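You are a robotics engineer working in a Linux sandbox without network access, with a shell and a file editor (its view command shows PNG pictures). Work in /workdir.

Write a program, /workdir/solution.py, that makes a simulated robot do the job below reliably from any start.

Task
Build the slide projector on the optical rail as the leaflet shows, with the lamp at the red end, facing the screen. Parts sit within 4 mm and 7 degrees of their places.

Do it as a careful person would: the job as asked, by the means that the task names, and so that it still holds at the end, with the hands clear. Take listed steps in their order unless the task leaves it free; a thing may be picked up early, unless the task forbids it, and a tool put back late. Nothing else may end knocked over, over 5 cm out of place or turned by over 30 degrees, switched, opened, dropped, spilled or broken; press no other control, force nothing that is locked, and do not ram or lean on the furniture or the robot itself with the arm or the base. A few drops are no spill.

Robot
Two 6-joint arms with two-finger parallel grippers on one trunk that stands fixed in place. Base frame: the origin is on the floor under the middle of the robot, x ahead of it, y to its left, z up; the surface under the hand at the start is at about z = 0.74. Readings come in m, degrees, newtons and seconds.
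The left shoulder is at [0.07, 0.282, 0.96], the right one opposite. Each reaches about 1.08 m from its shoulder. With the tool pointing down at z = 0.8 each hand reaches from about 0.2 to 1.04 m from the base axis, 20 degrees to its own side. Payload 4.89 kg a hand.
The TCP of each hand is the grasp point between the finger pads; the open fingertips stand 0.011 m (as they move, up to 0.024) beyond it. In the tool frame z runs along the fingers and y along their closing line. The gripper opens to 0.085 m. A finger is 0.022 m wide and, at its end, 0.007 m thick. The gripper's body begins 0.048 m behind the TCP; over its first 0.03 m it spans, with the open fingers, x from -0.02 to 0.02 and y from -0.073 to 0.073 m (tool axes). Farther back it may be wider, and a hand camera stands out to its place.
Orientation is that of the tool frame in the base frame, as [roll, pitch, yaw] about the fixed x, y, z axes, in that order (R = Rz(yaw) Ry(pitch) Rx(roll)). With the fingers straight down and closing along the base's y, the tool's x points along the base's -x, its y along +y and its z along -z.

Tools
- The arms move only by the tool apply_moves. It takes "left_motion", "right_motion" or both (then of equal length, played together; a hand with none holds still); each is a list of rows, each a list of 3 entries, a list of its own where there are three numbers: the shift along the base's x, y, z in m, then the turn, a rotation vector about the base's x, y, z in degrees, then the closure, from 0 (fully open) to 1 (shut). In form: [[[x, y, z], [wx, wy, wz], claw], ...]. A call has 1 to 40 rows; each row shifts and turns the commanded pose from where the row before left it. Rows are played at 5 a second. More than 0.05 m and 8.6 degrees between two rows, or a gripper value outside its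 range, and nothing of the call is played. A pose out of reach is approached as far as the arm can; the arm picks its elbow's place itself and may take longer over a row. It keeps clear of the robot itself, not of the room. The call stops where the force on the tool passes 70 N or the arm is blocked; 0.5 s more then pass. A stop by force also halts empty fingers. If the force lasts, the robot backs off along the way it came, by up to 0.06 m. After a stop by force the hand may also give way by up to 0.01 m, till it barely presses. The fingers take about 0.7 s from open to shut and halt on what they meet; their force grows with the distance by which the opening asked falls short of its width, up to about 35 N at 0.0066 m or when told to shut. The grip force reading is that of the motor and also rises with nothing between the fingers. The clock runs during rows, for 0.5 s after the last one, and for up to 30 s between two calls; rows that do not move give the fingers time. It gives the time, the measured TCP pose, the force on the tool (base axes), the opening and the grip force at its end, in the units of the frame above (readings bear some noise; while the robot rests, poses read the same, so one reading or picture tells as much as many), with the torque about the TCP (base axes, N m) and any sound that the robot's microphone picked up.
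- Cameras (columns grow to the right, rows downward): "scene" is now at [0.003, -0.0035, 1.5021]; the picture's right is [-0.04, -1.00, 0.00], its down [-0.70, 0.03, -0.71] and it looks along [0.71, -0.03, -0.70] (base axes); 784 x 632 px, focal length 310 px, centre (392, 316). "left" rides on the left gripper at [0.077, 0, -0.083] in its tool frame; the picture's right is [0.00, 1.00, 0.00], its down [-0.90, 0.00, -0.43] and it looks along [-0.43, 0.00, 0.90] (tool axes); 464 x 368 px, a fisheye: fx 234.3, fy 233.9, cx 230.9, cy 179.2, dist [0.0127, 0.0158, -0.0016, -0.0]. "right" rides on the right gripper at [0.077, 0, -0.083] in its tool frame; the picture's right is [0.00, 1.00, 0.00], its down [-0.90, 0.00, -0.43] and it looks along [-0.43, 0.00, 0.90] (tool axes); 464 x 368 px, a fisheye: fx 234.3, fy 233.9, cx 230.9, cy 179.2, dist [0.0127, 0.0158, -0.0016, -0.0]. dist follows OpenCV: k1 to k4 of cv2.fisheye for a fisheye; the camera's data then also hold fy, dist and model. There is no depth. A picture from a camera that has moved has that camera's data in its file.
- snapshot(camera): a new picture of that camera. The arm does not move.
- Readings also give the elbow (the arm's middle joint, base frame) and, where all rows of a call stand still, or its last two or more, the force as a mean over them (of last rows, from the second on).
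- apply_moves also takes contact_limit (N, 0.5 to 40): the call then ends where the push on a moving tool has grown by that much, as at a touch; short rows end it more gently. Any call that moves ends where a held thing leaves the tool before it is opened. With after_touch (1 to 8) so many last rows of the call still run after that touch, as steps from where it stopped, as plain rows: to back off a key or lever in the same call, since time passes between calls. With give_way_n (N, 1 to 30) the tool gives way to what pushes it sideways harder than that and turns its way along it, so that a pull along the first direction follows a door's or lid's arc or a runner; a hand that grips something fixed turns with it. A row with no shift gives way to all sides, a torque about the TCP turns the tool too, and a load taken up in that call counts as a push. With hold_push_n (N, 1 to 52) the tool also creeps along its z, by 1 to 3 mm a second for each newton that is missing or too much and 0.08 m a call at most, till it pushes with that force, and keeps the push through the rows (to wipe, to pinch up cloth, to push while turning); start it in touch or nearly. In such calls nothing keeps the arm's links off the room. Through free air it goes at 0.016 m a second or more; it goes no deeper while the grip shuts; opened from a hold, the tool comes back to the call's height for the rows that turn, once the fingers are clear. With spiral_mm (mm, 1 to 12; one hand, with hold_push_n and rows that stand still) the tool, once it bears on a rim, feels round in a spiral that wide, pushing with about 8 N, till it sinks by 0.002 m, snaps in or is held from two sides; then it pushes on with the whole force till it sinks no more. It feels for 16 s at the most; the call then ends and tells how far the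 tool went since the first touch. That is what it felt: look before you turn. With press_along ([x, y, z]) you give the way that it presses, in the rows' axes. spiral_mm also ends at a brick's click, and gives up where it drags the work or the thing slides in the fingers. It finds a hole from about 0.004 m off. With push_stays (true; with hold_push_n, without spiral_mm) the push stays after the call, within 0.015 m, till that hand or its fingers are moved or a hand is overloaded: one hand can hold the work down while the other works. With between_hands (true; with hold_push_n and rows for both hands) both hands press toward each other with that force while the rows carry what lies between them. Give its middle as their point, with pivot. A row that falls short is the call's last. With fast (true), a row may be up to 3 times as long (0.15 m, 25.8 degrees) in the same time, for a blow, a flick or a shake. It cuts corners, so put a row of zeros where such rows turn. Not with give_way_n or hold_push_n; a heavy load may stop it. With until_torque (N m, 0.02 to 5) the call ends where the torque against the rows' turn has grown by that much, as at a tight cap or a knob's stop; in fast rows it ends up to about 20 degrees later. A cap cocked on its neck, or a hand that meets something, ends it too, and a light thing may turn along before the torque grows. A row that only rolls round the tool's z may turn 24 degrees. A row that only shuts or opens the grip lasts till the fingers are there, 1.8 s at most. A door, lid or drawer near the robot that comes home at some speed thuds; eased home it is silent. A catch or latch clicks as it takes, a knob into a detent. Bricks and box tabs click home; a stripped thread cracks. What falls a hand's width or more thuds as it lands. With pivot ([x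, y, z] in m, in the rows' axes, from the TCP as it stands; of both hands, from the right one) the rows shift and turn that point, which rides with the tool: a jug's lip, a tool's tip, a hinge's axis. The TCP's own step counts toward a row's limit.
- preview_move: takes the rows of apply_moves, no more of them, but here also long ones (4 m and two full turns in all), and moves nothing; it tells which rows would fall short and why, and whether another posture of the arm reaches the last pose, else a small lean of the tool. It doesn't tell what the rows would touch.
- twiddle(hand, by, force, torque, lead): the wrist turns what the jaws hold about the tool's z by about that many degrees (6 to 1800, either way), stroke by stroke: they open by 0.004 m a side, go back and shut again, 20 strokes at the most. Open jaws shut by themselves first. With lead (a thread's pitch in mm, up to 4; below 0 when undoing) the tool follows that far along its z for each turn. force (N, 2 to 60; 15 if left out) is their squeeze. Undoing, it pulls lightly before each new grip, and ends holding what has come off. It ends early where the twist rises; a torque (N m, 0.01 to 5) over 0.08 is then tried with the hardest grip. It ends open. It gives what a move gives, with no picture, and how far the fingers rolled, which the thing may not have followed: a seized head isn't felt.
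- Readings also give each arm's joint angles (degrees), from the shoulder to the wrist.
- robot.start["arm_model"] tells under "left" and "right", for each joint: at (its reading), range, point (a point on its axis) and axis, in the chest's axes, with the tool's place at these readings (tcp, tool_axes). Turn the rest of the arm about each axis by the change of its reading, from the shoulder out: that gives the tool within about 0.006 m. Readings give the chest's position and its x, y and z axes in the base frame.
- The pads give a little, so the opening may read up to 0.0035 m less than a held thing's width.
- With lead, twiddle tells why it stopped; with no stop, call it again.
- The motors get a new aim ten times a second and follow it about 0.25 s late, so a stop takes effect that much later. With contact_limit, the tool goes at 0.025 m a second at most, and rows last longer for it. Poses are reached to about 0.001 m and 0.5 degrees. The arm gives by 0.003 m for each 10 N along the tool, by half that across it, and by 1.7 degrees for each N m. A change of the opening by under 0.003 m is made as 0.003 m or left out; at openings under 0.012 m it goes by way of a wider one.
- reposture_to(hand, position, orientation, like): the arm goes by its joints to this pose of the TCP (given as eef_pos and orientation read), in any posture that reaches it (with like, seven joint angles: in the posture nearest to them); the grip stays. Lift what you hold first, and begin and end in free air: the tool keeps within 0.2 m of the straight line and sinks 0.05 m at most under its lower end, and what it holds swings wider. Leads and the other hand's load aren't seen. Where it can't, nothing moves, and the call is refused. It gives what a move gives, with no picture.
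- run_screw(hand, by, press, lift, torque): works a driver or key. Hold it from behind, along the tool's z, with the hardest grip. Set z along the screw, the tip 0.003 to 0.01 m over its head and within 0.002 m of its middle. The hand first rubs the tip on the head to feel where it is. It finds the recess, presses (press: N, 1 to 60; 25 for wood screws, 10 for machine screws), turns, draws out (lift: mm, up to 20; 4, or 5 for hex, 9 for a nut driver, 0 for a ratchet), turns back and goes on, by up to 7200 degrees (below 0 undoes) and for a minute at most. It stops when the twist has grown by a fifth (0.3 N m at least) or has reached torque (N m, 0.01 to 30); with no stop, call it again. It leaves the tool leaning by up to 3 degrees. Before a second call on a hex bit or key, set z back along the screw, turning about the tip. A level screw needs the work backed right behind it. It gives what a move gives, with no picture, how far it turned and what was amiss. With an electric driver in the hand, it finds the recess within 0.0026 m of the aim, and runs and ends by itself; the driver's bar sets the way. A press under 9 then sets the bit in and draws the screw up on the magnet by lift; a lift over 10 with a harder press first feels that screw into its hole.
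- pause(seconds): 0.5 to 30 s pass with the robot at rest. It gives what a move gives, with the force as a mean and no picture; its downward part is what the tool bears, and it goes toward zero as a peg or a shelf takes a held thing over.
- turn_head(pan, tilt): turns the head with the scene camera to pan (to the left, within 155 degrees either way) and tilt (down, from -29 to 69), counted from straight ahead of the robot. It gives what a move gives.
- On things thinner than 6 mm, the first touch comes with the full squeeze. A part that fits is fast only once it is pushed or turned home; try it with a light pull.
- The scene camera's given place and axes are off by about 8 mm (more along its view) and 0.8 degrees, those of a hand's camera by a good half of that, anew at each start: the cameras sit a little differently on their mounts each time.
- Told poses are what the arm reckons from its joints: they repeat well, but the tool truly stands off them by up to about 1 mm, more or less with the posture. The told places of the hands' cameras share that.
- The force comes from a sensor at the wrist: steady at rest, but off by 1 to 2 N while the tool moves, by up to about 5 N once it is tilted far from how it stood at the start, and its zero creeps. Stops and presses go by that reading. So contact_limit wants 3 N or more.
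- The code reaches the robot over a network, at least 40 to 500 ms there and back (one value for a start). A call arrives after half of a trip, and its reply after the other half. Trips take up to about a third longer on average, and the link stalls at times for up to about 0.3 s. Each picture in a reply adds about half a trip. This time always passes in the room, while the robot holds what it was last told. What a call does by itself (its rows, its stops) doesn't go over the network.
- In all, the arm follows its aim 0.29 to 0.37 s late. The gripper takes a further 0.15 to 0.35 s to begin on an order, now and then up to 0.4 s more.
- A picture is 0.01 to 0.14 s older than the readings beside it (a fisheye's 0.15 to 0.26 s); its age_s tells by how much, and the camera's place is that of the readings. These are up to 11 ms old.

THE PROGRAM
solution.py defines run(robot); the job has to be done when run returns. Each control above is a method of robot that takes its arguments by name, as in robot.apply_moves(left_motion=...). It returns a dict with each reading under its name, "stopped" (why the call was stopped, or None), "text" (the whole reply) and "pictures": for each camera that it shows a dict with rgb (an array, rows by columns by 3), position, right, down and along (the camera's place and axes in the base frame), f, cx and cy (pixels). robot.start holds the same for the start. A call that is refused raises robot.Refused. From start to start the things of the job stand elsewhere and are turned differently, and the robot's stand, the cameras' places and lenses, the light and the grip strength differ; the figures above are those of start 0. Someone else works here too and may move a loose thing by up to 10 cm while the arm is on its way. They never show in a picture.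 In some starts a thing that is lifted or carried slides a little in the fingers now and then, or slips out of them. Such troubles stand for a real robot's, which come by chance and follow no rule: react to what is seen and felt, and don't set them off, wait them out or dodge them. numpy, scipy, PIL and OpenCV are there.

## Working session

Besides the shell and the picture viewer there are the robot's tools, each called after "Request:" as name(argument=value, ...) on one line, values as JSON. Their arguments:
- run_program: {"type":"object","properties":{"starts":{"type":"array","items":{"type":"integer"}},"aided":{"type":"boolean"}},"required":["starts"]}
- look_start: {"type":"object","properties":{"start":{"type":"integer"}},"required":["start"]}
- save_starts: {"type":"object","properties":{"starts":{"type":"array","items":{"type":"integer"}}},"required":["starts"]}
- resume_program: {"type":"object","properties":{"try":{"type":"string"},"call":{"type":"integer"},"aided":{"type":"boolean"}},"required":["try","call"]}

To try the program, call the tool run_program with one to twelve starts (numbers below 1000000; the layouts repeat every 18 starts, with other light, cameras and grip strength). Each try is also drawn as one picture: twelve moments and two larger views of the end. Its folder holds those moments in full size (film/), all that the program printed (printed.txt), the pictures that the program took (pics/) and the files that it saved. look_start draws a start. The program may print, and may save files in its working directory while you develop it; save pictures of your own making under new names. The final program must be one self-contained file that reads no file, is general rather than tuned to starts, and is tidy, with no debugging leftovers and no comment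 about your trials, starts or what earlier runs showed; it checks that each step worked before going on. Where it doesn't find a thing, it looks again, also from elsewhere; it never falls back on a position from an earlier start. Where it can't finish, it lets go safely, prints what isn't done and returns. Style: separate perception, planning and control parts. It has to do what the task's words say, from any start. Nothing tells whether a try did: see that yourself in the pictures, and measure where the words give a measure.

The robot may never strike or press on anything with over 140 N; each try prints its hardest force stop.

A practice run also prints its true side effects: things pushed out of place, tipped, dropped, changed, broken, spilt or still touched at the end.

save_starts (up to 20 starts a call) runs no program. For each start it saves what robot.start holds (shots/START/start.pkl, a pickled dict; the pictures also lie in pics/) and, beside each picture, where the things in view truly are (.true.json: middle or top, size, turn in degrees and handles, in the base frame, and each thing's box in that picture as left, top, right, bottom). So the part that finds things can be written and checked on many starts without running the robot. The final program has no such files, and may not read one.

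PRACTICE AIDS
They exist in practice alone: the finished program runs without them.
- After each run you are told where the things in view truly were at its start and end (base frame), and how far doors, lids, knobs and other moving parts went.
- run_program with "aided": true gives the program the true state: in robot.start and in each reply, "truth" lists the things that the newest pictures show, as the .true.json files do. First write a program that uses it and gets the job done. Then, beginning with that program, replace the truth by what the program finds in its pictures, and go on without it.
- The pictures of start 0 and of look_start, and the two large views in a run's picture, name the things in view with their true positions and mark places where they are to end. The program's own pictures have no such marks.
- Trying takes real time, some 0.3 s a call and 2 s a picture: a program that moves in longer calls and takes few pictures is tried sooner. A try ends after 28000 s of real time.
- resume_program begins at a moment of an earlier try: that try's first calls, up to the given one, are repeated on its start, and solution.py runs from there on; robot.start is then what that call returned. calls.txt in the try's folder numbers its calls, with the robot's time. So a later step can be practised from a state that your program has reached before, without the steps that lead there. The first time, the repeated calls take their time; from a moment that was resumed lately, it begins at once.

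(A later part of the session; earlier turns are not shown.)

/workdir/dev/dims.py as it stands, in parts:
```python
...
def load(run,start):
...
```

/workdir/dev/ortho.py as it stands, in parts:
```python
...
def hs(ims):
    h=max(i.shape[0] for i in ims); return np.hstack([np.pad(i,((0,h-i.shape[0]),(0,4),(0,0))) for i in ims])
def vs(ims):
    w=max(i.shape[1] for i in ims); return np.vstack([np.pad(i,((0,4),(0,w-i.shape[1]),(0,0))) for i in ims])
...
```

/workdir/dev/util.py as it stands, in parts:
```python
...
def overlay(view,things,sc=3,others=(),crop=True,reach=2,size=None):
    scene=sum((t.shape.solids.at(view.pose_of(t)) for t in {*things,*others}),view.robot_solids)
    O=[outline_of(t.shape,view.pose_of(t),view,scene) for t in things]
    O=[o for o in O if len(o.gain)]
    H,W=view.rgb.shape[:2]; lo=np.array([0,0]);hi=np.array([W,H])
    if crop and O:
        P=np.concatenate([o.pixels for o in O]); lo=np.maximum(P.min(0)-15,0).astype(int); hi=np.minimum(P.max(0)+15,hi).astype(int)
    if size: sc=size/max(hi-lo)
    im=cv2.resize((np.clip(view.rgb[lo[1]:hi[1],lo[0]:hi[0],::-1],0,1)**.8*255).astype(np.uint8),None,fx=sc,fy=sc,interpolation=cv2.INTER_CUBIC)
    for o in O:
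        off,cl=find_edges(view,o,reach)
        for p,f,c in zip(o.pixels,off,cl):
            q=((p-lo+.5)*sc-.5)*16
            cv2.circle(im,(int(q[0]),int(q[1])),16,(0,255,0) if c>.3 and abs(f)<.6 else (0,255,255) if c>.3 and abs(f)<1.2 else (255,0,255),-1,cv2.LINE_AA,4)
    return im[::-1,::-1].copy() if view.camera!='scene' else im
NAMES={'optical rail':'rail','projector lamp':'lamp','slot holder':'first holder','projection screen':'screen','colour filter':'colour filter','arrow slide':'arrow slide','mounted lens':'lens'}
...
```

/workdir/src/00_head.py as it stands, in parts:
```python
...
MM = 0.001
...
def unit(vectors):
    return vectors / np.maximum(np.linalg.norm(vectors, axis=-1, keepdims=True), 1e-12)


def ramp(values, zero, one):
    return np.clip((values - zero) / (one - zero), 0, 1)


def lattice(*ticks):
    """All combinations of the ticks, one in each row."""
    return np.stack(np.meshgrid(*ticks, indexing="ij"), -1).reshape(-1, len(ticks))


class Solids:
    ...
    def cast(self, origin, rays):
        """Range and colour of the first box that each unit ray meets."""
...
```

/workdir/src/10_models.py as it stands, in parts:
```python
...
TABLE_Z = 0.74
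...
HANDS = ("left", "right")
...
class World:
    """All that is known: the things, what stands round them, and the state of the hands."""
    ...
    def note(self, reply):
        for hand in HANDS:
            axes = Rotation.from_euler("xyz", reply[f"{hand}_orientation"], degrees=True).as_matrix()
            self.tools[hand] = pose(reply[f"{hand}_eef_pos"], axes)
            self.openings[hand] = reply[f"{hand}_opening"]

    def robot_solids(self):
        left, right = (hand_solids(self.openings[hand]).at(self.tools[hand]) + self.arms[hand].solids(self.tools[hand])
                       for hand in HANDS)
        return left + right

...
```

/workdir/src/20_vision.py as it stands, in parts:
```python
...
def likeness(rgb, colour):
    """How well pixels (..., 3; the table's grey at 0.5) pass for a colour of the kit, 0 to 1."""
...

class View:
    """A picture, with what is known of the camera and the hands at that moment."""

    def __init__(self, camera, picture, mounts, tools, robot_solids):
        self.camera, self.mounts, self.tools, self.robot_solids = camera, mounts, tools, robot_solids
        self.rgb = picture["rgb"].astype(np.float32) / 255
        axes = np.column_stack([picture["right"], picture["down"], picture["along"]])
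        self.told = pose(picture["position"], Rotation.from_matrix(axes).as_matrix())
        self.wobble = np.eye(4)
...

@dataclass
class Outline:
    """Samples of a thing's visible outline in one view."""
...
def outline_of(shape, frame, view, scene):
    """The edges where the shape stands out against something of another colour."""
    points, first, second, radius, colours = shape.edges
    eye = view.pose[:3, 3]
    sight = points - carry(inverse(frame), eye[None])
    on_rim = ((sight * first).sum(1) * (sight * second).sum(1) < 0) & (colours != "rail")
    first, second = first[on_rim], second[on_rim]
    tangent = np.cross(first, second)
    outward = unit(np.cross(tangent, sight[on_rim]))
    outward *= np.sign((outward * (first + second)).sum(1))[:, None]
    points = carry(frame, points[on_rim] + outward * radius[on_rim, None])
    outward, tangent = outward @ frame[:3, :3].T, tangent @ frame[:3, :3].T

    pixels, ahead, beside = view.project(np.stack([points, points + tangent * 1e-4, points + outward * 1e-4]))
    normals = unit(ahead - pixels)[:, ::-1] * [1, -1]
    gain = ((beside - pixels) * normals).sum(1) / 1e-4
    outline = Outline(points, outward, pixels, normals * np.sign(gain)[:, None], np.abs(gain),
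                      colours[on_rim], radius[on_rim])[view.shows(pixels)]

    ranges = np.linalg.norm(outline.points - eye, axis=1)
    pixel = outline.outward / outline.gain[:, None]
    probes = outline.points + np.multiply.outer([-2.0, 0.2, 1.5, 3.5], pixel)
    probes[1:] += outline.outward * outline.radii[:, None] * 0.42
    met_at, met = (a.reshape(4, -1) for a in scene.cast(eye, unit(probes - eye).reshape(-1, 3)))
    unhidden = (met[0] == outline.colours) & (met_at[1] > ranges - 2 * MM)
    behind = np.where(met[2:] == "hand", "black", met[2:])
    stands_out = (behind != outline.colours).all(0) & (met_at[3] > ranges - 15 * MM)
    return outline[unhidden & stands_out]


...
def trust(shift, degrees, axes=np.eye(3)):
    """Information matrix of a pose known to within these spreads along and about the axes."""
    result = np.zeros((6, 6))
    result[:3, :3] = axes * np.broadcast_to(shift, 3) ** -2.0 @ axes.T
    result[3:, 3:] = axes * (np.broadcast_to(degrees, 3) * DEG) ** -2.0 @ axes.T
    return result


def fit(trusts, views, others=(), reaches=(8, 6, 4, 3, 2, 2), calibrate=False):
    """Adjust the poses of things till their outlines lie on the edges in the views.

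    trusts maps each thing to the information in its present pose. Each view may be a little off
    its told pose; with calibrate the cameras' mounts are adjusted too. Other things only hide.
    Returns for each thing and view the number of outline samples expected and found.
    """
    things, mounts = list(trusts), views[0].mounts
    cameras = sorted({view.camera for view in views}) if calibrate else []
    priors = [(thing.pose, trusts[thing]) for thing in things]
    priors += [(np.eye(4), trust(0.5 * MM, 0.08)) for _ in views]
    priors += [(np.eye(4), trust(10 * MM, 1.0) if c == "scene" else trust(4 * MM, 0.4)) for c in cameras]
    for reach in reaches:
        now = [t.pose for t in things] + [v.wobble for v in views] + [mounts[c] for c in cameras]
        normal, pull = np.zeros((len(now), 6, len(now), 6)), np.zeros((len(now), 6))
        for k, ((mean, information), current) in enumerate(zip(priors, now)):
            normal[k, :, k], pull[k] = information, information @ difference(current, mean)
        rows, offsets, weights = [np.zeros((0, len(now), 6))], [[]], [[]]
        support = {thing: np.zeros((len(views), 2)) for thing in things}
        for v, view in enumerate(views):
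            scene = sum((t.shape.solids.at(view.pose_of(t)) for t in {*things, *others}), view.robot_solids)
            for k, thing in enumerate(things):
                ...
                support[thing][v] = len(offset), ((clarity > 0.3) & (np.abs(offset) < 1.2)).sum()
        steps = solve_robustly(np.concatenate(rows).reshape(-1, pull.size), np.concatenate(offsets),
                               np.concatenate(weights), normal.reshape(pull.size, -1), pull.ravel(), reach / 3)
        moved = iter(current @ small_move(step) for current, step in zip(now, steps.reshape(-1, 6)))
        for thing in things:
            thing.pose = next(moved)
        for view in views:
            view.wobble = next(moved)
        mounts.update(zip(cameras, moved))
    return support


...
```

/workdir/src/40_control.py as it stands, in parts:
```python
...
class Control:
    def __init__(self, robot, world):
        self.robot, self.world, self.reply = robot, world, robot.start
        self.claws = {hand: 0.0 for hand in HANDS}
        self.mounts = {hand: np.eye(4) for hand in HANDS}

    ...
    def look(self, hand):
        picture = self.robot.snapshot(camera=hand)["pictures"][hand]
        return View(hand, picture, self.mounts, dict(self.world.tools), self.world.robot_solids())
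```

Request:
run_program(starts=[36,37,38,39,42,44,46,47,48,52,53], aided=true)

```text
start 36: the program ran to its end; ended at 69 s after 26 calls; force stops 0; side effects: none; picture: runs/008_start36/film.png
truly, at the start (base frame, m): optical rail middle [0.855, 0.003, 0.766], turned -8.0 degrees; projector lamp middle [0.973, 0.327, 0.771], turned -141.0 degrees; slot holder middle [0.763, 0.266, 0.793], turned -90.0 degrees; slot holder middle [0.894, 0.366, 0.793], turned -90.0 degrees; projection screen middle [0.764, 0.366, 0.807], turned -90.0 degrees; colour filter middle [0.769, -0.302, 0.776], turned -94.0 degrees; arrow slide middle [0.765, -0.367, 0.776], turned -94.0 degrees; mounted lens middle [0.774, -0.238, 0.776], turned -94.0 degrees; optics post tray middle [0.834, 0.316, 0.753], turned -90.0 degrees; black player clock key middle [0.605, 0.71, 0.786], slid to -0.0 (shut 0.0, open 0.003); clock reset key middle [0.55, 0.71, 0.783], slid to -0.0 (shut 0.0, open 0.003); chess clock middle [0.55, 0.71, 0.752], turned 180.0 degrees; white player clock key middle [0.495, 0.71, 0.786], slid to -0.0 (shut 0.0, open 0.003)
truly, at the end (base frame, m): optical rail middle [0.855, 0.003, 0.766], turned -8.0 degrees; projector lamp middle [0.973, 0.327, 0.771], turned -141.0 degrees; slot holder middle [0.763, 0.266, 0.793], turned -90.0 degrees; slot holder middle [0.894, 0.366, 0.793], turned -90.0 degrees; projection screen middle [0.764, 0.366, 0.807], turned -90.0 degrees; colour filter middle [0.769, -0.302, 0.776], turned -94.0 degrees; arrow slide middle [0.765, -0.367, 0.776], turned -94.0 degrees; mounted lens middle [0.774, -0.238, 0.776], turned -94.0 degrees; empty can middle [0.41, -0.71, 0.957], turned 180.0 degrees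; empty can middle [0.495, -0.71, 0.957], turned 180.0 degrees; white player clock key middle [0.495, 0.71, 0.786], slid to -0.0 (shut 0.0, open 0.003)
truly, parts that move: black player clock key slides from 0 (shut) to 3 (open) mm: -0 at the start, -0 to -0 on the way, -0 at the end; clock reset key slides from 0 (shut) to 3 (open) mm: -0 at the start, -0 to -0 on the way, -0 at the end; white player clock key slides from 0 (shut) to 3 (open) mm: -0 at the start, -0 to -0 on the way, -0 at the end
calls 27 pics 10 cpu 1 time 68.7

start 37: the program ran to its end; ended at 64 s after 26 calls; force stops 0; side effects: none; picture: runs/008_start37/film.png
truly, at the start (base frame, m): optical rail middle [0.86, 0.02, 0.766], turned 25.0 degrees; projector lamp middle [0.948, 0.333, 0.771], turned 170.0 degrees; slot holder middle [0.748, 0.34, 0.793], turned -96.0 degrees; slot holder middle [0.888, 0.425, 0.793], turned -96.0 degrees; projection screen middle [0.759, 0.44, 0.807], turned -96.0 degrees; colour filter middle [0.795, -0.259, 0.776], turned -93.0 degrees; arrow slide middle [0.792, -0.324, 0.776], turned -93.0 degrees; mounted lens middle [0.799, -0.194, 0.776], turned -93.0 degrees; optics post tray middle [0.823, 0.382, 0.753], turned -96.0 degrees; optics mount tray middle [0.835, -0.261, 0.751], turned -93.0 degrees
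truly, at the end (base frame, m): optical rail middle [0.86, 0.02, 0.766], turned 25.0 degrees; projector lamp middle [0.948, 0.333, 0.771], turned 170.0 degrees; slot holder middle [0.748, 0.34, 0.793], turned -96.0 degrees; slot holder middle [0.888, 0.425, 0.793], turned -96.0 degrees; projection screen middle [0.759, 0.44, 0.807], turned -96.0 degrees; colour filter middle [0.795, -0.259, 0.776], turned -93.0 degrees; arrow slide middle [0.792, -0.324, 0.776], turned -93.0 degrees; mounted lens middle [0.799, -0.194, 0.776], turned -93.0 degrees; empty can middle [0.41, -0.66, 0.957], turned 180.0 degrees; empty can middle [0.495, -0.66, 0.957], turned 180.0 degrees
calls 27 pics 10 cpu 1 time 63.8

start 38: the program ran to its end; ended at 64 s after 26 calls; force stops 0; side effects: none; picture: runs/008_start38/film.png
truly, at the start (base frame, m): optical rail middle [0.92, 0.112, 0.766], turned 169.0 degrees; projector lamp middle [0.934, 0.323, 0.796], turned -88.0 degrees; slot holder middle [0.804, 0.319, 0.793], turned -88.0 degrees; slot holder middle [0.93, 0.425, 0.793], turned -88.0 degrees; projection screen middle [0.8, 0.419, 0.807], turned -88.0 degrees; colour filter middle [0.839, -0.244, 0.776], turned -91.0 degrees; arrow slide middle [0.838, -0.309, 0.776], turned -91.0 degrees; mounted lens middle [0.84, -0.179, 0.776], turned -91.0 degrees; optics post tray middle [0.872, 0.372, 0.753], turned -88.0 degrees; optics mount tray middle [0.879, -0.245, 0.751], turned -91.0 degrees; empty can middle [0.545, -0.61, 0.957], turned 180.0 degrees
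truly, at the end (base frame, m): optical rail middle [0.92, 0.112, 0.766], turned 169.0 degrees; projector lamp middle [0.934, 0.323, 0.796], turned -88.0 degrees; slot holder middle [0.804, 0.319, 0.793], turned -88.0 degrees; slot holder middle [0.93, 0.425, 0.793], turned -88.0 degrees; projection screen middle [0.8, 0.419, 0.807], turned -88.0 degrees; colour filter middle [0.839, -0.244, 0.776], turned -91.0 degrees; arrow slide middle [0.838, -0.309, 0.776], turned -91.0 degrees; mounted lens middle [0.84, -0.179, 0.776], turned -91.0 degrees; empty can middle [0.46, -0.61, 0.957], turned 180.0 degrees; empty can middle [0.545, -0.61, 0.957], turned 180.0 degrees
truly, parts that move: sandwich press switch turns from -7 (shut) to 7 (open) degrees: -7 at the start, -7 to -7 on the way, -7 at the end
calls 27 pics 10 cpu 1 time 63.6

start 39: the program ran to its end; ended at 64 s after 26 calls; force stops 0; side effects: none; picture: runs/008_start39/film.png
truly, at the start (base frame, m): optical rail middle [0.894, -0.043, 0.766], turned -53.0 degrees; projector lamp middle [0.943, 0.217, 0.796], turned -89.0 degrees; slot holder middle [0.813, 0.218, 0.793], turned -89.0 degrees; slot holder middle [0.942, 0.319, 0.793], turned -89.0 degrees; projection screen middle [0.812, 0.318, 0.807], turned -89.0 degrees; colour filter middle [0.848, -0.344, 0.776], turned -91.0 degrees; arrow slide middle [0.848, -0.409, 0.776], turned -91.0 degrees; mounted lens middle [0.849, -0.279, 0.776], turned -91.0 degrees; optics post tray middle [0.882, 0.269, 0.753], turned -89.0 degrees; optics mount tray middle [0.888, -0.344, 0.751], turned -91.0 degrees; black player clock key middle [0.655, 0.71, 0.786], slid to -0.0 (shut 0.0, open 0.003); empty can middle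 [0.545, -0.71, 0.957], turned 180.0 degrees; clock reset key middle [0.6, 0.71, 0.783], slid to -0.0 (shut 0.0, open 0.003); white player clock key middle [0.545, 0.71, 0.786], slid to -0.0 (shut 0.0, open 0.003); empty can middle [0.46, -0.71, 0.957], turned 180.0 degrees; chess clock middle [0.6, 0.71, 0.752], turned 180.0 degrees
truly, at the end (base frame, m): optical rail middle [0.894, -0.043, 0.766], turned -53.0 degrees; projector lamp middle [0.943, 0.217, 0.796], turned -89.0 degrees; slot holder middle [0.813, 0.218, 0.793], turned -89.0 degrees; slot holder middle [0.942, 0.319, 0.793], turned -89.0 degrees; projection screen middle [0.812, 0.318, 0.807], turned -89.0 degrees; colour filter middle [0.848, -0.344, 0.776], turned -91.0 degrees; arrow slide middle [0.848, -0.409, 0.776], turned -91.0 degrees; mounted lens middle [0.849, -0.279, 0.776], turned -91.0 degrees; empty can middle [0.46, -0.71, 0.957], turned 180.0 degrees; empty can middle [0.545, -0.71, 0.957], turned 180.0 degrees; white player clock key middle [0.545, 0.71, 0.786], slid to -0.0 (shut 0.0, open 0.003)
truly, parts that move: black player clock key slides from 0 (shut) to 3 (open) mm: -0 at the start, -0 to -0 on the way, -0 at the end; clock reset key slides from 0 (shut) to 3 (open) mm: -0 at the start, -0 to -0 on the way, -0 at the end; white player clock key slides from 0 (shut) to 3 (open) mm: -0 at the start, -0 to -0 on the way, -0 at the end
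calls 27 pics 10 cpu 1 time 64.2

start 42: the program ran to its end; ended at 71 s after 26 calls; force stops 0; side effects: none; picture: runs/008_start42/film.png
truly, at the start (base frame, m): optical rail middle [0.788, -0.021, 0.766], turned -14.0 degrees; projector lamp middle [0.846, 0.2, 0.796], turned -91.0 degrees; slot holder middle [0.716, 0.204, 0.793], turned -91.0 degrees; slot holder middle [0.848, 0.302, 0.793], turned -91.0 degrees; projection screen middle [0.718, 0.304, 0.807], turned -91.0 degrees; colour filter middle [0.731, -0.469, 0.776], turned -83.0 degrees; arrow slide middle [0.739, -0.533, 0.776], turned -83.0 degrees; mounted lens middle [0.722, -0.404, 0.776], turned -83.0 degrees; optics mount tray middle [0.77, -0.464, 0.751], turned -83.0 degrees; optics post tray middle [0.787, 0.253, 0.753], turned -91.0 degrees; black player clock key middle [0.555, 0.66, 0.786], slid to -0.0 (shut 0.0, open 0.003)
truly, at the end (base frame, m): optical rail middle [0.788, -0.021, 0.766], turned -14.0 degrees; projector lamp middle [0.846, 0.2, 0.796], turned -91.0 degrees; slot holder middle [0.716, 0.204, 0.793], turned -91.0 degrees; slot holder middle [0.848, 0.302, 0.793], turned -91.0 degrees; projection screen middle [0.718, 0.304, 0.807], turned -91.0 degrees; colour filter middle [0.731, -0.469, 0.776], turned -83.0 degrees; arrow slide middle [0.739, -0.533, 0.776], turned -83.0 degrees; mounted lens middle [0.722, -0.404, 0.776], turned -83.0 degrees; empty can middle [0.445, -0.76, 0.957], turned 180.0 degrees; empty can middle [0.36, -0.76, 0.957], turned 180.0 degrees; white player clock key middle [0.445, 0.66, 0.786], slid to -0.0 (shut 0.0, open 0.003); clock reset key middle [0.5, 0.66, 0.783], slid to -0.0 (shut 0.0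, open 0.003); black player clock key middle [0.555, 0.66, 0.786], slid to -0.0 (shut 0.0, open 0.003); chess clock middle [0.5, 0.66, 0.752], turned 180.0 degrees
truly, parts that move: black player clock key slides from 0 (shut) to 3 (open) mm: -0 at the start, -0 to -0 on the way, -0 at the end; white player clock key slides from 0 (shut) to 3 (open) mm: -0 at the start, -0 to -0 on the way, -0 at the end; clock reset key slides from 0 (shut) to 3 (open) mm: -0 at the start, -0 to -0 on the way, -0 at the end
calls 27 pics 10 cpu 1 time 71.0

start 44: the program ran to its end; ended at 71 s after 26 calls; force stops 0; side effects: none; picture: runs/008_start44/film.png
truly, at the start (base frame, m): optical rail middle [0.846, -0.057, 0.766], turned -45.0 degrees; projector lamp middle [0.998, 0.186, 0.774], turned 131.0 degrees; slot holder middle [0.806, 0.21, 0.793], turned -90.0 degrees; slot holder middle [0.936, 0.309, 0.793], turned -90.0 degrees; projection screen middle [0.806, 0.31, 0.807], turned -90.0 degrees; colour filter middle [0.837, -0.386, 0.776], turned -91.0 degrees; arrow slide middle [0.836, -0.451, 0.776], turned -91.0 degrees; mounted lens middle [0.837, -0.321, 0.776], turned -91.0 degrees; optics mount tray middle [0.877, -0.386, 0.751], turned -91.0 degrees; optics post tray middle [0.876, 0.26, 0.753], turned -90.0 degrees
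truly, at the end (base frame, m): optical rail middle [0.846, -0.057, 0.766], turned -45.0 degrees; projector lamp middle [0.998, 0.186, 0.774], turned 131.0 degrees; slot holder middle [0.806, 0.21, 0.793], turned -90.0 degrees; slot holder middle [0.936, 0.309, 0.793], turned -90.0 degrees; projection screen middle [0.806, 0.31, 0.807], turned -90.0 degrees; colour filter middle [0.837, -0.386, 0.776], turned -91.0 degrees; arrow slide middle [0.836, -0.451, 0.776], turned -91.0 degrees; mounted lens middle [0.837, -0.321, 0.776], turned -91.0 degrees; empty can middle [0.46, -0.76, 0.957], turned 180.0 degrees; empty can middle [0.545, -0.76, 0.957], turned 180.0 degrees; white player clock key middle [0.545, 0.66, 0.786], slid to -0.0 (shut 0.0, open 0.003); clock reset key middle [0.6, 0.66, 0.783], slid to -0.0 (shut 0.0, open 0.003)
truly, parts that move: white player clock key slides from 0 (shut) to 3 (open) mm: -0 at the start, -0 to -0 on the way, -0 at the end; clock reset key slides from 0 (shut) to 3 (open) mm: -0 at the start, -0 to -0 on the way, -0 at the end; black player clock key slides from 0 (shut) to 3 (open) mm: -0 at the start, -0 to -0 on the way, -0 at the end
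calls 27 pics 10 cpu 1 time 70.8

start 46: the program ran to its end; ended at 62 s after 26 calls; force stops 0; side effects: none; picture: runs/008_start46/film.png
truly, at the start (base frame, m): optical rail middle [0.854, 0.062, 0.766], turned -23.0 degrees; projector lamp middle [0.926, 0.305, 0.775], turned -62.0 degrees; slot holder middle [0.761, 0.345, 0.793], turned -90.0 degrees; slot holder middle [0.891, 0.445, 0.793], turned -90.0 degrees; projection screen middle [0.761, 0.445, 0.807], turned -90.0 degrees; colour filter middle [0.769, -0.24, 0.776], turned -91.0 degrees; arrow slide middle [0.768, -0.305, 0.776], turned -91.0 degrees; mounted lens middle [0.77, -0.175, 0.776], turned -91.0 degrees; optics mount tray middle [0.809, -0.24, 0.751], turned -91.0 degrees; optics post tray middle [0.831, 0.395, 0.753], turned -90.0 degrees; empty can middle [0.495, -0.61, 0.957], turned 180.0 degrees
truly, at the end (base frame, m): optical rail middle [0.854, 0.062, 0.766], turned -23.0 degrees; projector lamp middle [0.926, 0.305, 0.775], turned -62.0 degrees; slot holder middle [0.761, 0.345, 0.793], turned -90.0 degrees; slot holder middle [0.891, 0.445, 0.793], turned -90.0 degrees; projection screen middle [0.761, 0.445, 0.807], turned -90.0 degrees; colour filter middle [0.769, -0.24, 0.776], turned -91.0 degrees; arrow slide middle [0.768, -0.305, 0.776], turned -91.0 degrees; mounted lens middle [0.77, -0.175, 0.776], turned -91.0 degrees; empty can middle [0.41, -0.61, 0.957], turned 180.0 degrees; empty can middle [0.495, -0.61, 0.957], turned 180.0 degrees
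truly, parts that move: sandwich press switch turns from -7 (shut) to 7 (open) degrees: -7 at the start, -7 to -7 on the way, -7 at the end
calls 27 pics 10 cpu 1 time 62.0

start 47: the program ran to its end; ended at 66 s after 26 calls; force stops 0; side effects: none; picture: runs/008_start47/film.png
truly, at the start (base frame, m): optical rail middle [0.77, 0.031, 0.766], turned -14.0 degrees; projector lamp middle [0.834, 0.296, 0.796], turned -93.0 degrees; slot holder middle [0.705, 0.306, 0.793], turned -93.0 degrees; slot holder middle [0.84, 0.398, 0.793], turned -93.0 degrees; projection screen middle [0.71, 0.406, 0.807], turned -93.0 degrees; colour filter middle [0.732, -0.294, 0.776], turned -89.0 degrees; arrow slide middle [0.733, -0.359, 0.776], turned -89.0 degrees; mounted lens middle [0.732, -0.229, 0.776], turned -89.0 degrees; optics post tray middle [0.777, 0.352, 0.753], turned -93.0 degrees; optics mount tray middle [0.772, -0.293, 0.751], turned -89.0 degrees
truly, at the end (base frame, m): optical rail middle [0.77, 0.031, 0.766], turned -14.0 degrees; projector lamp middle [0.834, 0.296, 0.796], turned -93.0 degrees; slot holder middle [0.705, 0.306, 0.793], turned -93.0 degrees; slot holder middle [0.84, 0.398, 0.793], turned -93.0 degrees; projection screen middle [0.71, 0.406, 0.807], turned -93.0 degrees; colour filter middle [0.732, -0.294, 0.776], turned -89.0 degrees; arrow slide middle [0.733, -0.359, 0.776], turned -89.0 degrees; mounted lens middle [0.732, -0.229, 0.776], turned -89.0 degrees; empty can middle [0.445, -0.66, 0.957], turned 180.0 degrees; empty can middle [0.36, -0.66, 0.957], turned 180.0 degrees
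truly, parts that move: sandwich press switch turns from -7 (shut) to 7 (open) degrees: -7 at the start, -7 to -7 on the way, -7 at the end
calls 27 pics 10 cpu 1 time 66.2

start 48: the program ran to its end; ended at 66 s after 26 calls; force stops 0; side effects: none; picture: runs/008_start48/film.png
truly, at the start (base frame, m): optical rail middle [0.904, 0.097, 0.766], turned 141.0 degrees; projector lamp middle [1.031, 0.408, 0.771], turned -175.0 degrees; slot holder middle [0.822, 0.382, 0.793], turned -89.0 degrees; slot holder middle [0.949, 0.484, 0.793], turned -89.0 degrees; projection screen middle [0.819, 0.481, 0.807], turned -89.0 degrees; colour filter middle [0.845, -0.183, 0.776], turned -93.0 degrees; arrow slide middle [0.841, -0.247, 0.776], turned -93.0 degrees; mounted lens middle [0.848, -0.118, 0.776], turned -93.0 degrees; optics mount tray middle [0.885, -0.185, 0.751], turned -93.0 degrees; empty can middle [0.545, -0.56, 0.957], turned 180.0 degrees; empty can middle [0.46, -0.56, 0.957], turned 180.0 degrees
truly, at the end (base frame, m): optical rail middle [0.904, 0.097, 0.766], turned 141.0 degrees; projector lamp middle [1.031, 0.408, 0.771], turned -175.0 degrees; slot holder middle [0.822, 0.382, 0.793], turned -89.0 degrees; slot holder middle [0.949, 0.484, 0.793], turned -89.0 degrees; projection screen middle [0.819, 0.481, 0.807], turned -89.0 degrees; colour filter middle [0.845, -0.183, 0.776], turned -93.0 degrees; arrow slide middle [0.841, -0.247, 0.776], turned -93.0 degrees; mounted lens middle [0.848, -0.118, 0.776], turned -93.0 degrees; empty can middle [0.46, -0.56, 0.957], turned 180.0 degrees; empty can middle [0.545, -0.56, 0.957], turned 180.0 degrees
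truly, parts that move: sandwich press switch turns from -7 (shut) to 7 (open) degrees: -7 at the start, -7 to -7 on the way, -7 at the end
calls 27 pics 10 cpu 1 time 65.7

start 52: the program ran to its end; ended at 63 s after 26 calls; force stops 0; side effects: none; picture: runs/008_start52/film.png
truly, at the start (base frame, m): optical rail middle [0.816, 0.02, 0.766], turned 164.0 degrees; projector lamp middle [0.832, 0.326, 0.796], turned -93.0 degrees; slot holder middle [0.702, 0.335, 0.793], turned -93.0 degrees; slot holder middle [0.838, 0.428, 0.793], turned -93.0 degrees; projection screen middle [0.708, 0.435, 0.807], turned -93.0 degrees; colour filter middle [0.74, -0.298, 0.776], turned -90.0 degrees; arrow slide middle [0.74, -0.363, 0.776], turned -90.0 degrees; mounted lens middle [0.74, -0.233, 0.776], turned -90.0 degrees; optics post tray middle [0.775, 0.381, 0.753], turned -93.0 degrees; optics mount tray middle [0.78, -0.298, 0.751], turned -90.0 degrees
truly, at the end (base frame, m): optical rail middle [0.816, 0.02, 0.766], turned 164.0 degrees; projector lamp middle [0.832, 0.326, 0.796], turned -93.0 degrees; slot holder middle [0.702, 0.335, 0.793], turned -93.0 degrees; slot holder middle [0.838, 0.428, 0.793], turned -93.0 degrees; projection screen middle [0.708, 0.435, 0.807], turned -93.0 degrees; colour filter middle [0.74, -0.298, 0.776], turned -90.0 degrees; arrow slide middle [0.74, -0.363, 0.776], turned -90.0 degrees; mounted lens middle [0.74, -0.233, 0.776], turned -90.0 degrees; empty can middle [0.445, -0.66, 0.957], turned 180.0 degrees; empty can middle [0.36, -0.66, 0.957], turned 180.0 degrees
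truly, parts that move: sandwich press switch turns from -7 (shut) to 7 (open) degrees: -7 at the start, -7 to -7 on the way, -7 at the end
calls 27 pics 10 cpu 1 time 62.8

start 53: the program ran to its end; ended at 62 s after 26 calls; force stops 0; side effects: none; picture: runs/008_start53/film.png
truly, at the start (base frame, m): optical rail middle [0.79, 0.078, 0.766], turned -113.0 degrees; projector lamp middle [0.933, 0.289, 0.775], turned -62.0 degrees; slot holder middle [0.767, 0.342, 0.793], turned -89.0 degrees; slot holder middle [0.896, 0.443, 0.793], turned -89.0 degrees; projection screen middle [0.766, 0.442, 0.807], turned -89.0 degrees; colour filter middle [0.794, -0.249, 0.776], turned -92.0 degrees; arrow slide middle [0.792, -0.314, 0.776], turned -92.0 degrees; mounted lens middle [0.795, -0.184, 0.776], turned -92.0 degrees; optics mount tray middle [0.834, -0.25, 0.751], turned -92.0 degrees; optics post tray middle [0.837, 0.393, 0.753], turned -89.0 degrees
truly, at the end (base frame, m): optical rail middle [0.79, 0.078, 0.766], turned -113.0 degrees; projector lamp middle [0.933, 0.289, 0.775], turned -62.0 degrees; slot holder middle [0.767, 0.342, 0.793], turned -89.0 degrees; slot holder middle [0.896, 0.443, 0.793], turned -89.0 degrees; projection screen middle [0.766, 0.442, 0.807], turned -89.0 degrees; colour filter middle [0.794, -0.249, 0.776], turned -92.0 degrees; arrow slide middle [0.792, -0.314, 0.776], turned -92.0 degrees; mounted lens middle [0.795, -0.184, 0.776], turned -92.0 degrees; empty can middle [0.41, -0.61, 0.957], turned 180.0 degrees; empty can middle [0.495, -0.61, 0.957], turned 180.0 degrees
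truly, parts that move: sandwich press switch turns from -7 (shut) to 7 (open) degrees: -7 at the start, -7 to -7 on the way, -7 at the end
calls 27 pics 10 cpu 1 time 61.7
```

```bash
cd /workdir && python3 - <<'E'
p='src/20_vision.py';s=open(p).read()
a=s.index("class View:");b=s.index("@dataclass\nclass Outline")
s=s[:a]+'''class Camera:
    """What is learnt about a hand's camera: how it sits on its mount and how it shows the table's grey."""

    def __init__(self):
        self.mount, self.grey = np.eye(4), np.full(3, 0.47)


class View:
    """A picture from a hand's fisheye camera, with the state of the robot at that moment."""

    def __init__(self, camera, picture, world):
        self.camera, self.tools, self.robot_solids = camera, dict(world.tools), world.robot_solids()
        axes = np.column_stack([picture["right"], picture["down"], picture["along"]])
        self.told = pose(picture["position"], Rotation.from_matrix(axes).as_matrix())
        self.wobble = np.eye(4)
        self.focal = np.array([picture["f"], picture["fy"]])
        self.centre = np.array([picture["cx"], picture["cy"]])
        self.distortion = [*picture["dist"][::-1], 1]
        self.rgb, self.maps = picture["rgb"].astype(np.float32) / 255, {}
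        self.balance()

    def balance(self):
        """Scale the colours so that the table, the bluest large surface on the bench, is mid-grey."""
        pixels = self.project(lattice(np.arange(0.68, 1.05, 0.01), np.arange(-0.45, 0.5, 0.01), [TABLE_Z])[None])
        samples = self.read(pixels)[self.read(pixels, self.clear) > 0.99] + 1e-3
        if len(samples) > 800:
            blueness = samples[:, 2] / samples[:, 0]
            self.camera.grey = np.median(samples[abs(blueness / np.percentile(blueness, 80) - 1) < 0.08], 0)
        self.rgb *= 0.5 / self.camera.grey

    @property
    def pose(self):
        return self.told @ self.camera.mount @ self.wobble

    @property
    def eye(self):
        return self.pose[:3, 3]

    def frame_of(self, thing):
        """The frame in which the thing's pose is given."""
        return self.tools[thing.hand] if thing.hand else np.eye(4)

    def pose_of(self, thing):
        return self.frame_of(thing) @ thing.pose

    def bent(self, angles):
        return angles * np.polyval(self.distortion, angles ** 2)

    def project(self, points):
        """Pixels of points (..., 3) of the base frame."""
        x, y, z = np.tensordot(self.pose[:3, :3], points - self.eye, (0, -1))
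        radius = np.sqrt(x * x + y * y) + 1e-12
        scale = self.bent(np.arctan2(radius, z)) / radius
        return np.stack([x * scale, y * scale], -1) * self.focal + self.centre

    def shows(self, pixels, border=5):
        inside = ((pixels > border) & (pixels < np.array(self.rgb.shape[1::-1]) - border)).all(-1)
        return inside & (np.linalg.norm(pixels - self.centre, axis=-1) < 1.08 * self.focal[0] - border)

    @cached_property
    def clear(self):
        """1 where the picture shows the room, 0 where it shows the robot or nothing."""
        height, width = self.rgb.shape[:2]
        pixels = lattice(np.arange(1.5, height, 4), np.arange(1.5, width, 4))[:, ::-1]
        spread, table = (pixels - self.centre) / self.focal, np.linspace(0, 1.5, 30)
        angles = np.interp(np.linalg.norm(spread, axis=1, keepdims=True), self.bent(table), table)
        rays = np.hstack([unit(spread) * np.sin(angles), np.cos(angles)]) @ self.pose[:3, :3].T
        free = np.isinf(self.robot_solids.cast(self.eye, rays)[0]) & self.shows(pixels)
        return cv2.resize(free.reshape(height // 4, -1).astype(np.float32), (width, height))

    def read(self, pixels, image=None):
        """Interpolated values at pixels (rows, columns, 2)."""
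        image = self.rgb if image is None else image
        pieces = np.array_split(pixels.astype(np.float32), 1 + len(pixels) // 30000)
        return np.concatenate([cv2.remap(image, piece, None, cv2.INTER_LINEAR) for piece in pieces])

    def votes(self, points, colour):
        """For points (rows, columns, 3): how much they are seen in this colour, and seen at all."""
        if colour not in self.maps:
            alike = likeness(self.rgb, colour)
            if colour in ("white", "paper"):
                alike *= ramp(self.rgb[..., 0], 0.53, 0.65)
            self.maps[colour] = cv2.GaussianBlur(np.dstack([alike * self.clear, self.clear]), None, 1.2)
        return self.read(self.project(points), self.maps[colour])


'''+s[b:]
s=s.replace("eye = view.pose[:3, 3]\n","eye = view.eye\n")
s=s.replace('''    things, mounts = list(trusts), views[0].mounts
    cameras = sorted({view.camera for view in views}) if calibrate else []
''','''    things = list(trusts)
    cameras = list(dict.fromkeys(view.camera for view in views)) if calibrate else []
''')
s=s.replace('''trust(10 * MM, 1.0) if c == "scene" else trust(4 * MM, 0.4)) for c in cameras]''','''trust(4 * MM, 0.4)) for _ in cameras]''')
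s=s.replace("[mounts[c] for c in cameras]","[c.mount for c in cameras]").replace("        mounts.update(zip(cameras, moved))\n","        for camera in cameras:\n            camera.mount = next(moved)\n")
open(p,'w').write(s)
p='src/40_control.py';s=open(p).read()
s=s.replace("self.mounts = {hand: np.eye(4) for hand in HANDS}","self.cameras = {hand: Camera() for hand in HANDS}")
s=s.replace('''        picture = self.robot.snapshot(camera=hand)["pictures"][hand]
        return View(hand, picture, self.mounts, dict(self.world.tools), self.world.robot_solids())''','''        return View(self.cameras[hand], self.robot.snapshot(camera=hand)["pictures"][hand], self.world)''')
open(p,'w').write(s)
p='dev/util.py';s=open(p).read()
s=s.replace("return im[::-1,::-1].copy() if view.camera!='scene' else im","return im[::-1,::-1].copy()")
s+='''
def load_views(run):
    L=pickle.load(open(f'/workdir/runs/{run}/rec.pkl','rb')); w=World(L[0][2]); cams={h:Camera() for h in HANDS}; V=[]
    for k,(n,kw,r) in enumerate(L[1:]):
        if n=='snapshot': v=View(cams[kw['camera']],r['pictures'][kw['camera']],w); v.call=k+1; v.hand=kw['camera']; v.truth=r.get('truth'); v.grey=v.camera.grey; V.append(v)
        elif 'left_eef_pos' in r: w.note(r)
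    return w,V
def show(v): return (np.clip(v.rgb[::-1,::-1,::-1],0,1)*255).astype(np.uint8)
def classes(v):
    im=np.full(v.rgb.shape,.45)
    for c,col in dict(white=(1,1,1),black=(0,0,0),red=(0,0,1),blue=(1,0,0),green=(0,1,0),yellow=(0,1,1)).items():
        v.votes(np.zeros((1,1,3)),c); a=v.maps[c][...,:1]; im=im*(1-a)+a*col
    im=im*v.clear[...,None]+(1-v.clear[...,None])*(.3,.1,.3)
    return (im[::-1,::-1]*255).astype(np.uint8)
def grid(ims,n): return vs([hs(ims[i:i+n]) for i in range(0,len(ims),n)])
'''
open(p,'w').write(s)
E
cat > /tmp/t.py <<'E'
import sys; sys.path.insert(0,'/workdir/dev')
from util import *
w,V=load_views('007_start13')
print([v.grey for v in V])
cv2.imwrite('v/a.png',cv2.resize(grid([show(v) for v in V[:5]]+[classes(v) for v in V[:5]]+[show(v) for v in V[5:]]+[classes(v) for v in V[5:]],5),None,fx=.85,fy=.85,interpolation=cv2.INTER_AREA))
E
python3 /tmp/t.py
```

```text
[array([0.3704, 0.4347, 0.4395], dtype=float32), array([0.3814, 0.4463, 0.4485], dtype=float32), array([0.3683, 0.4311, 0.4388], dtype=float32), array([0.366 , 0.4277, 0.429 ], dtype=float32), array([0.3696, 0.4322, 0.4363], dtype=float32), array([0.5026, 0.479 , 0.437 ], dtype=float32), array([0.4716, 0.4494, 0.4093], dtype=float32), array([0.5196, 0.494 , 0.446 ], dtype=float32), array([0.4712, 0.4481, 0.4077], dtype=float32), array([0.4956, 0.4724, 0.4296], dtype=float32)]
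```

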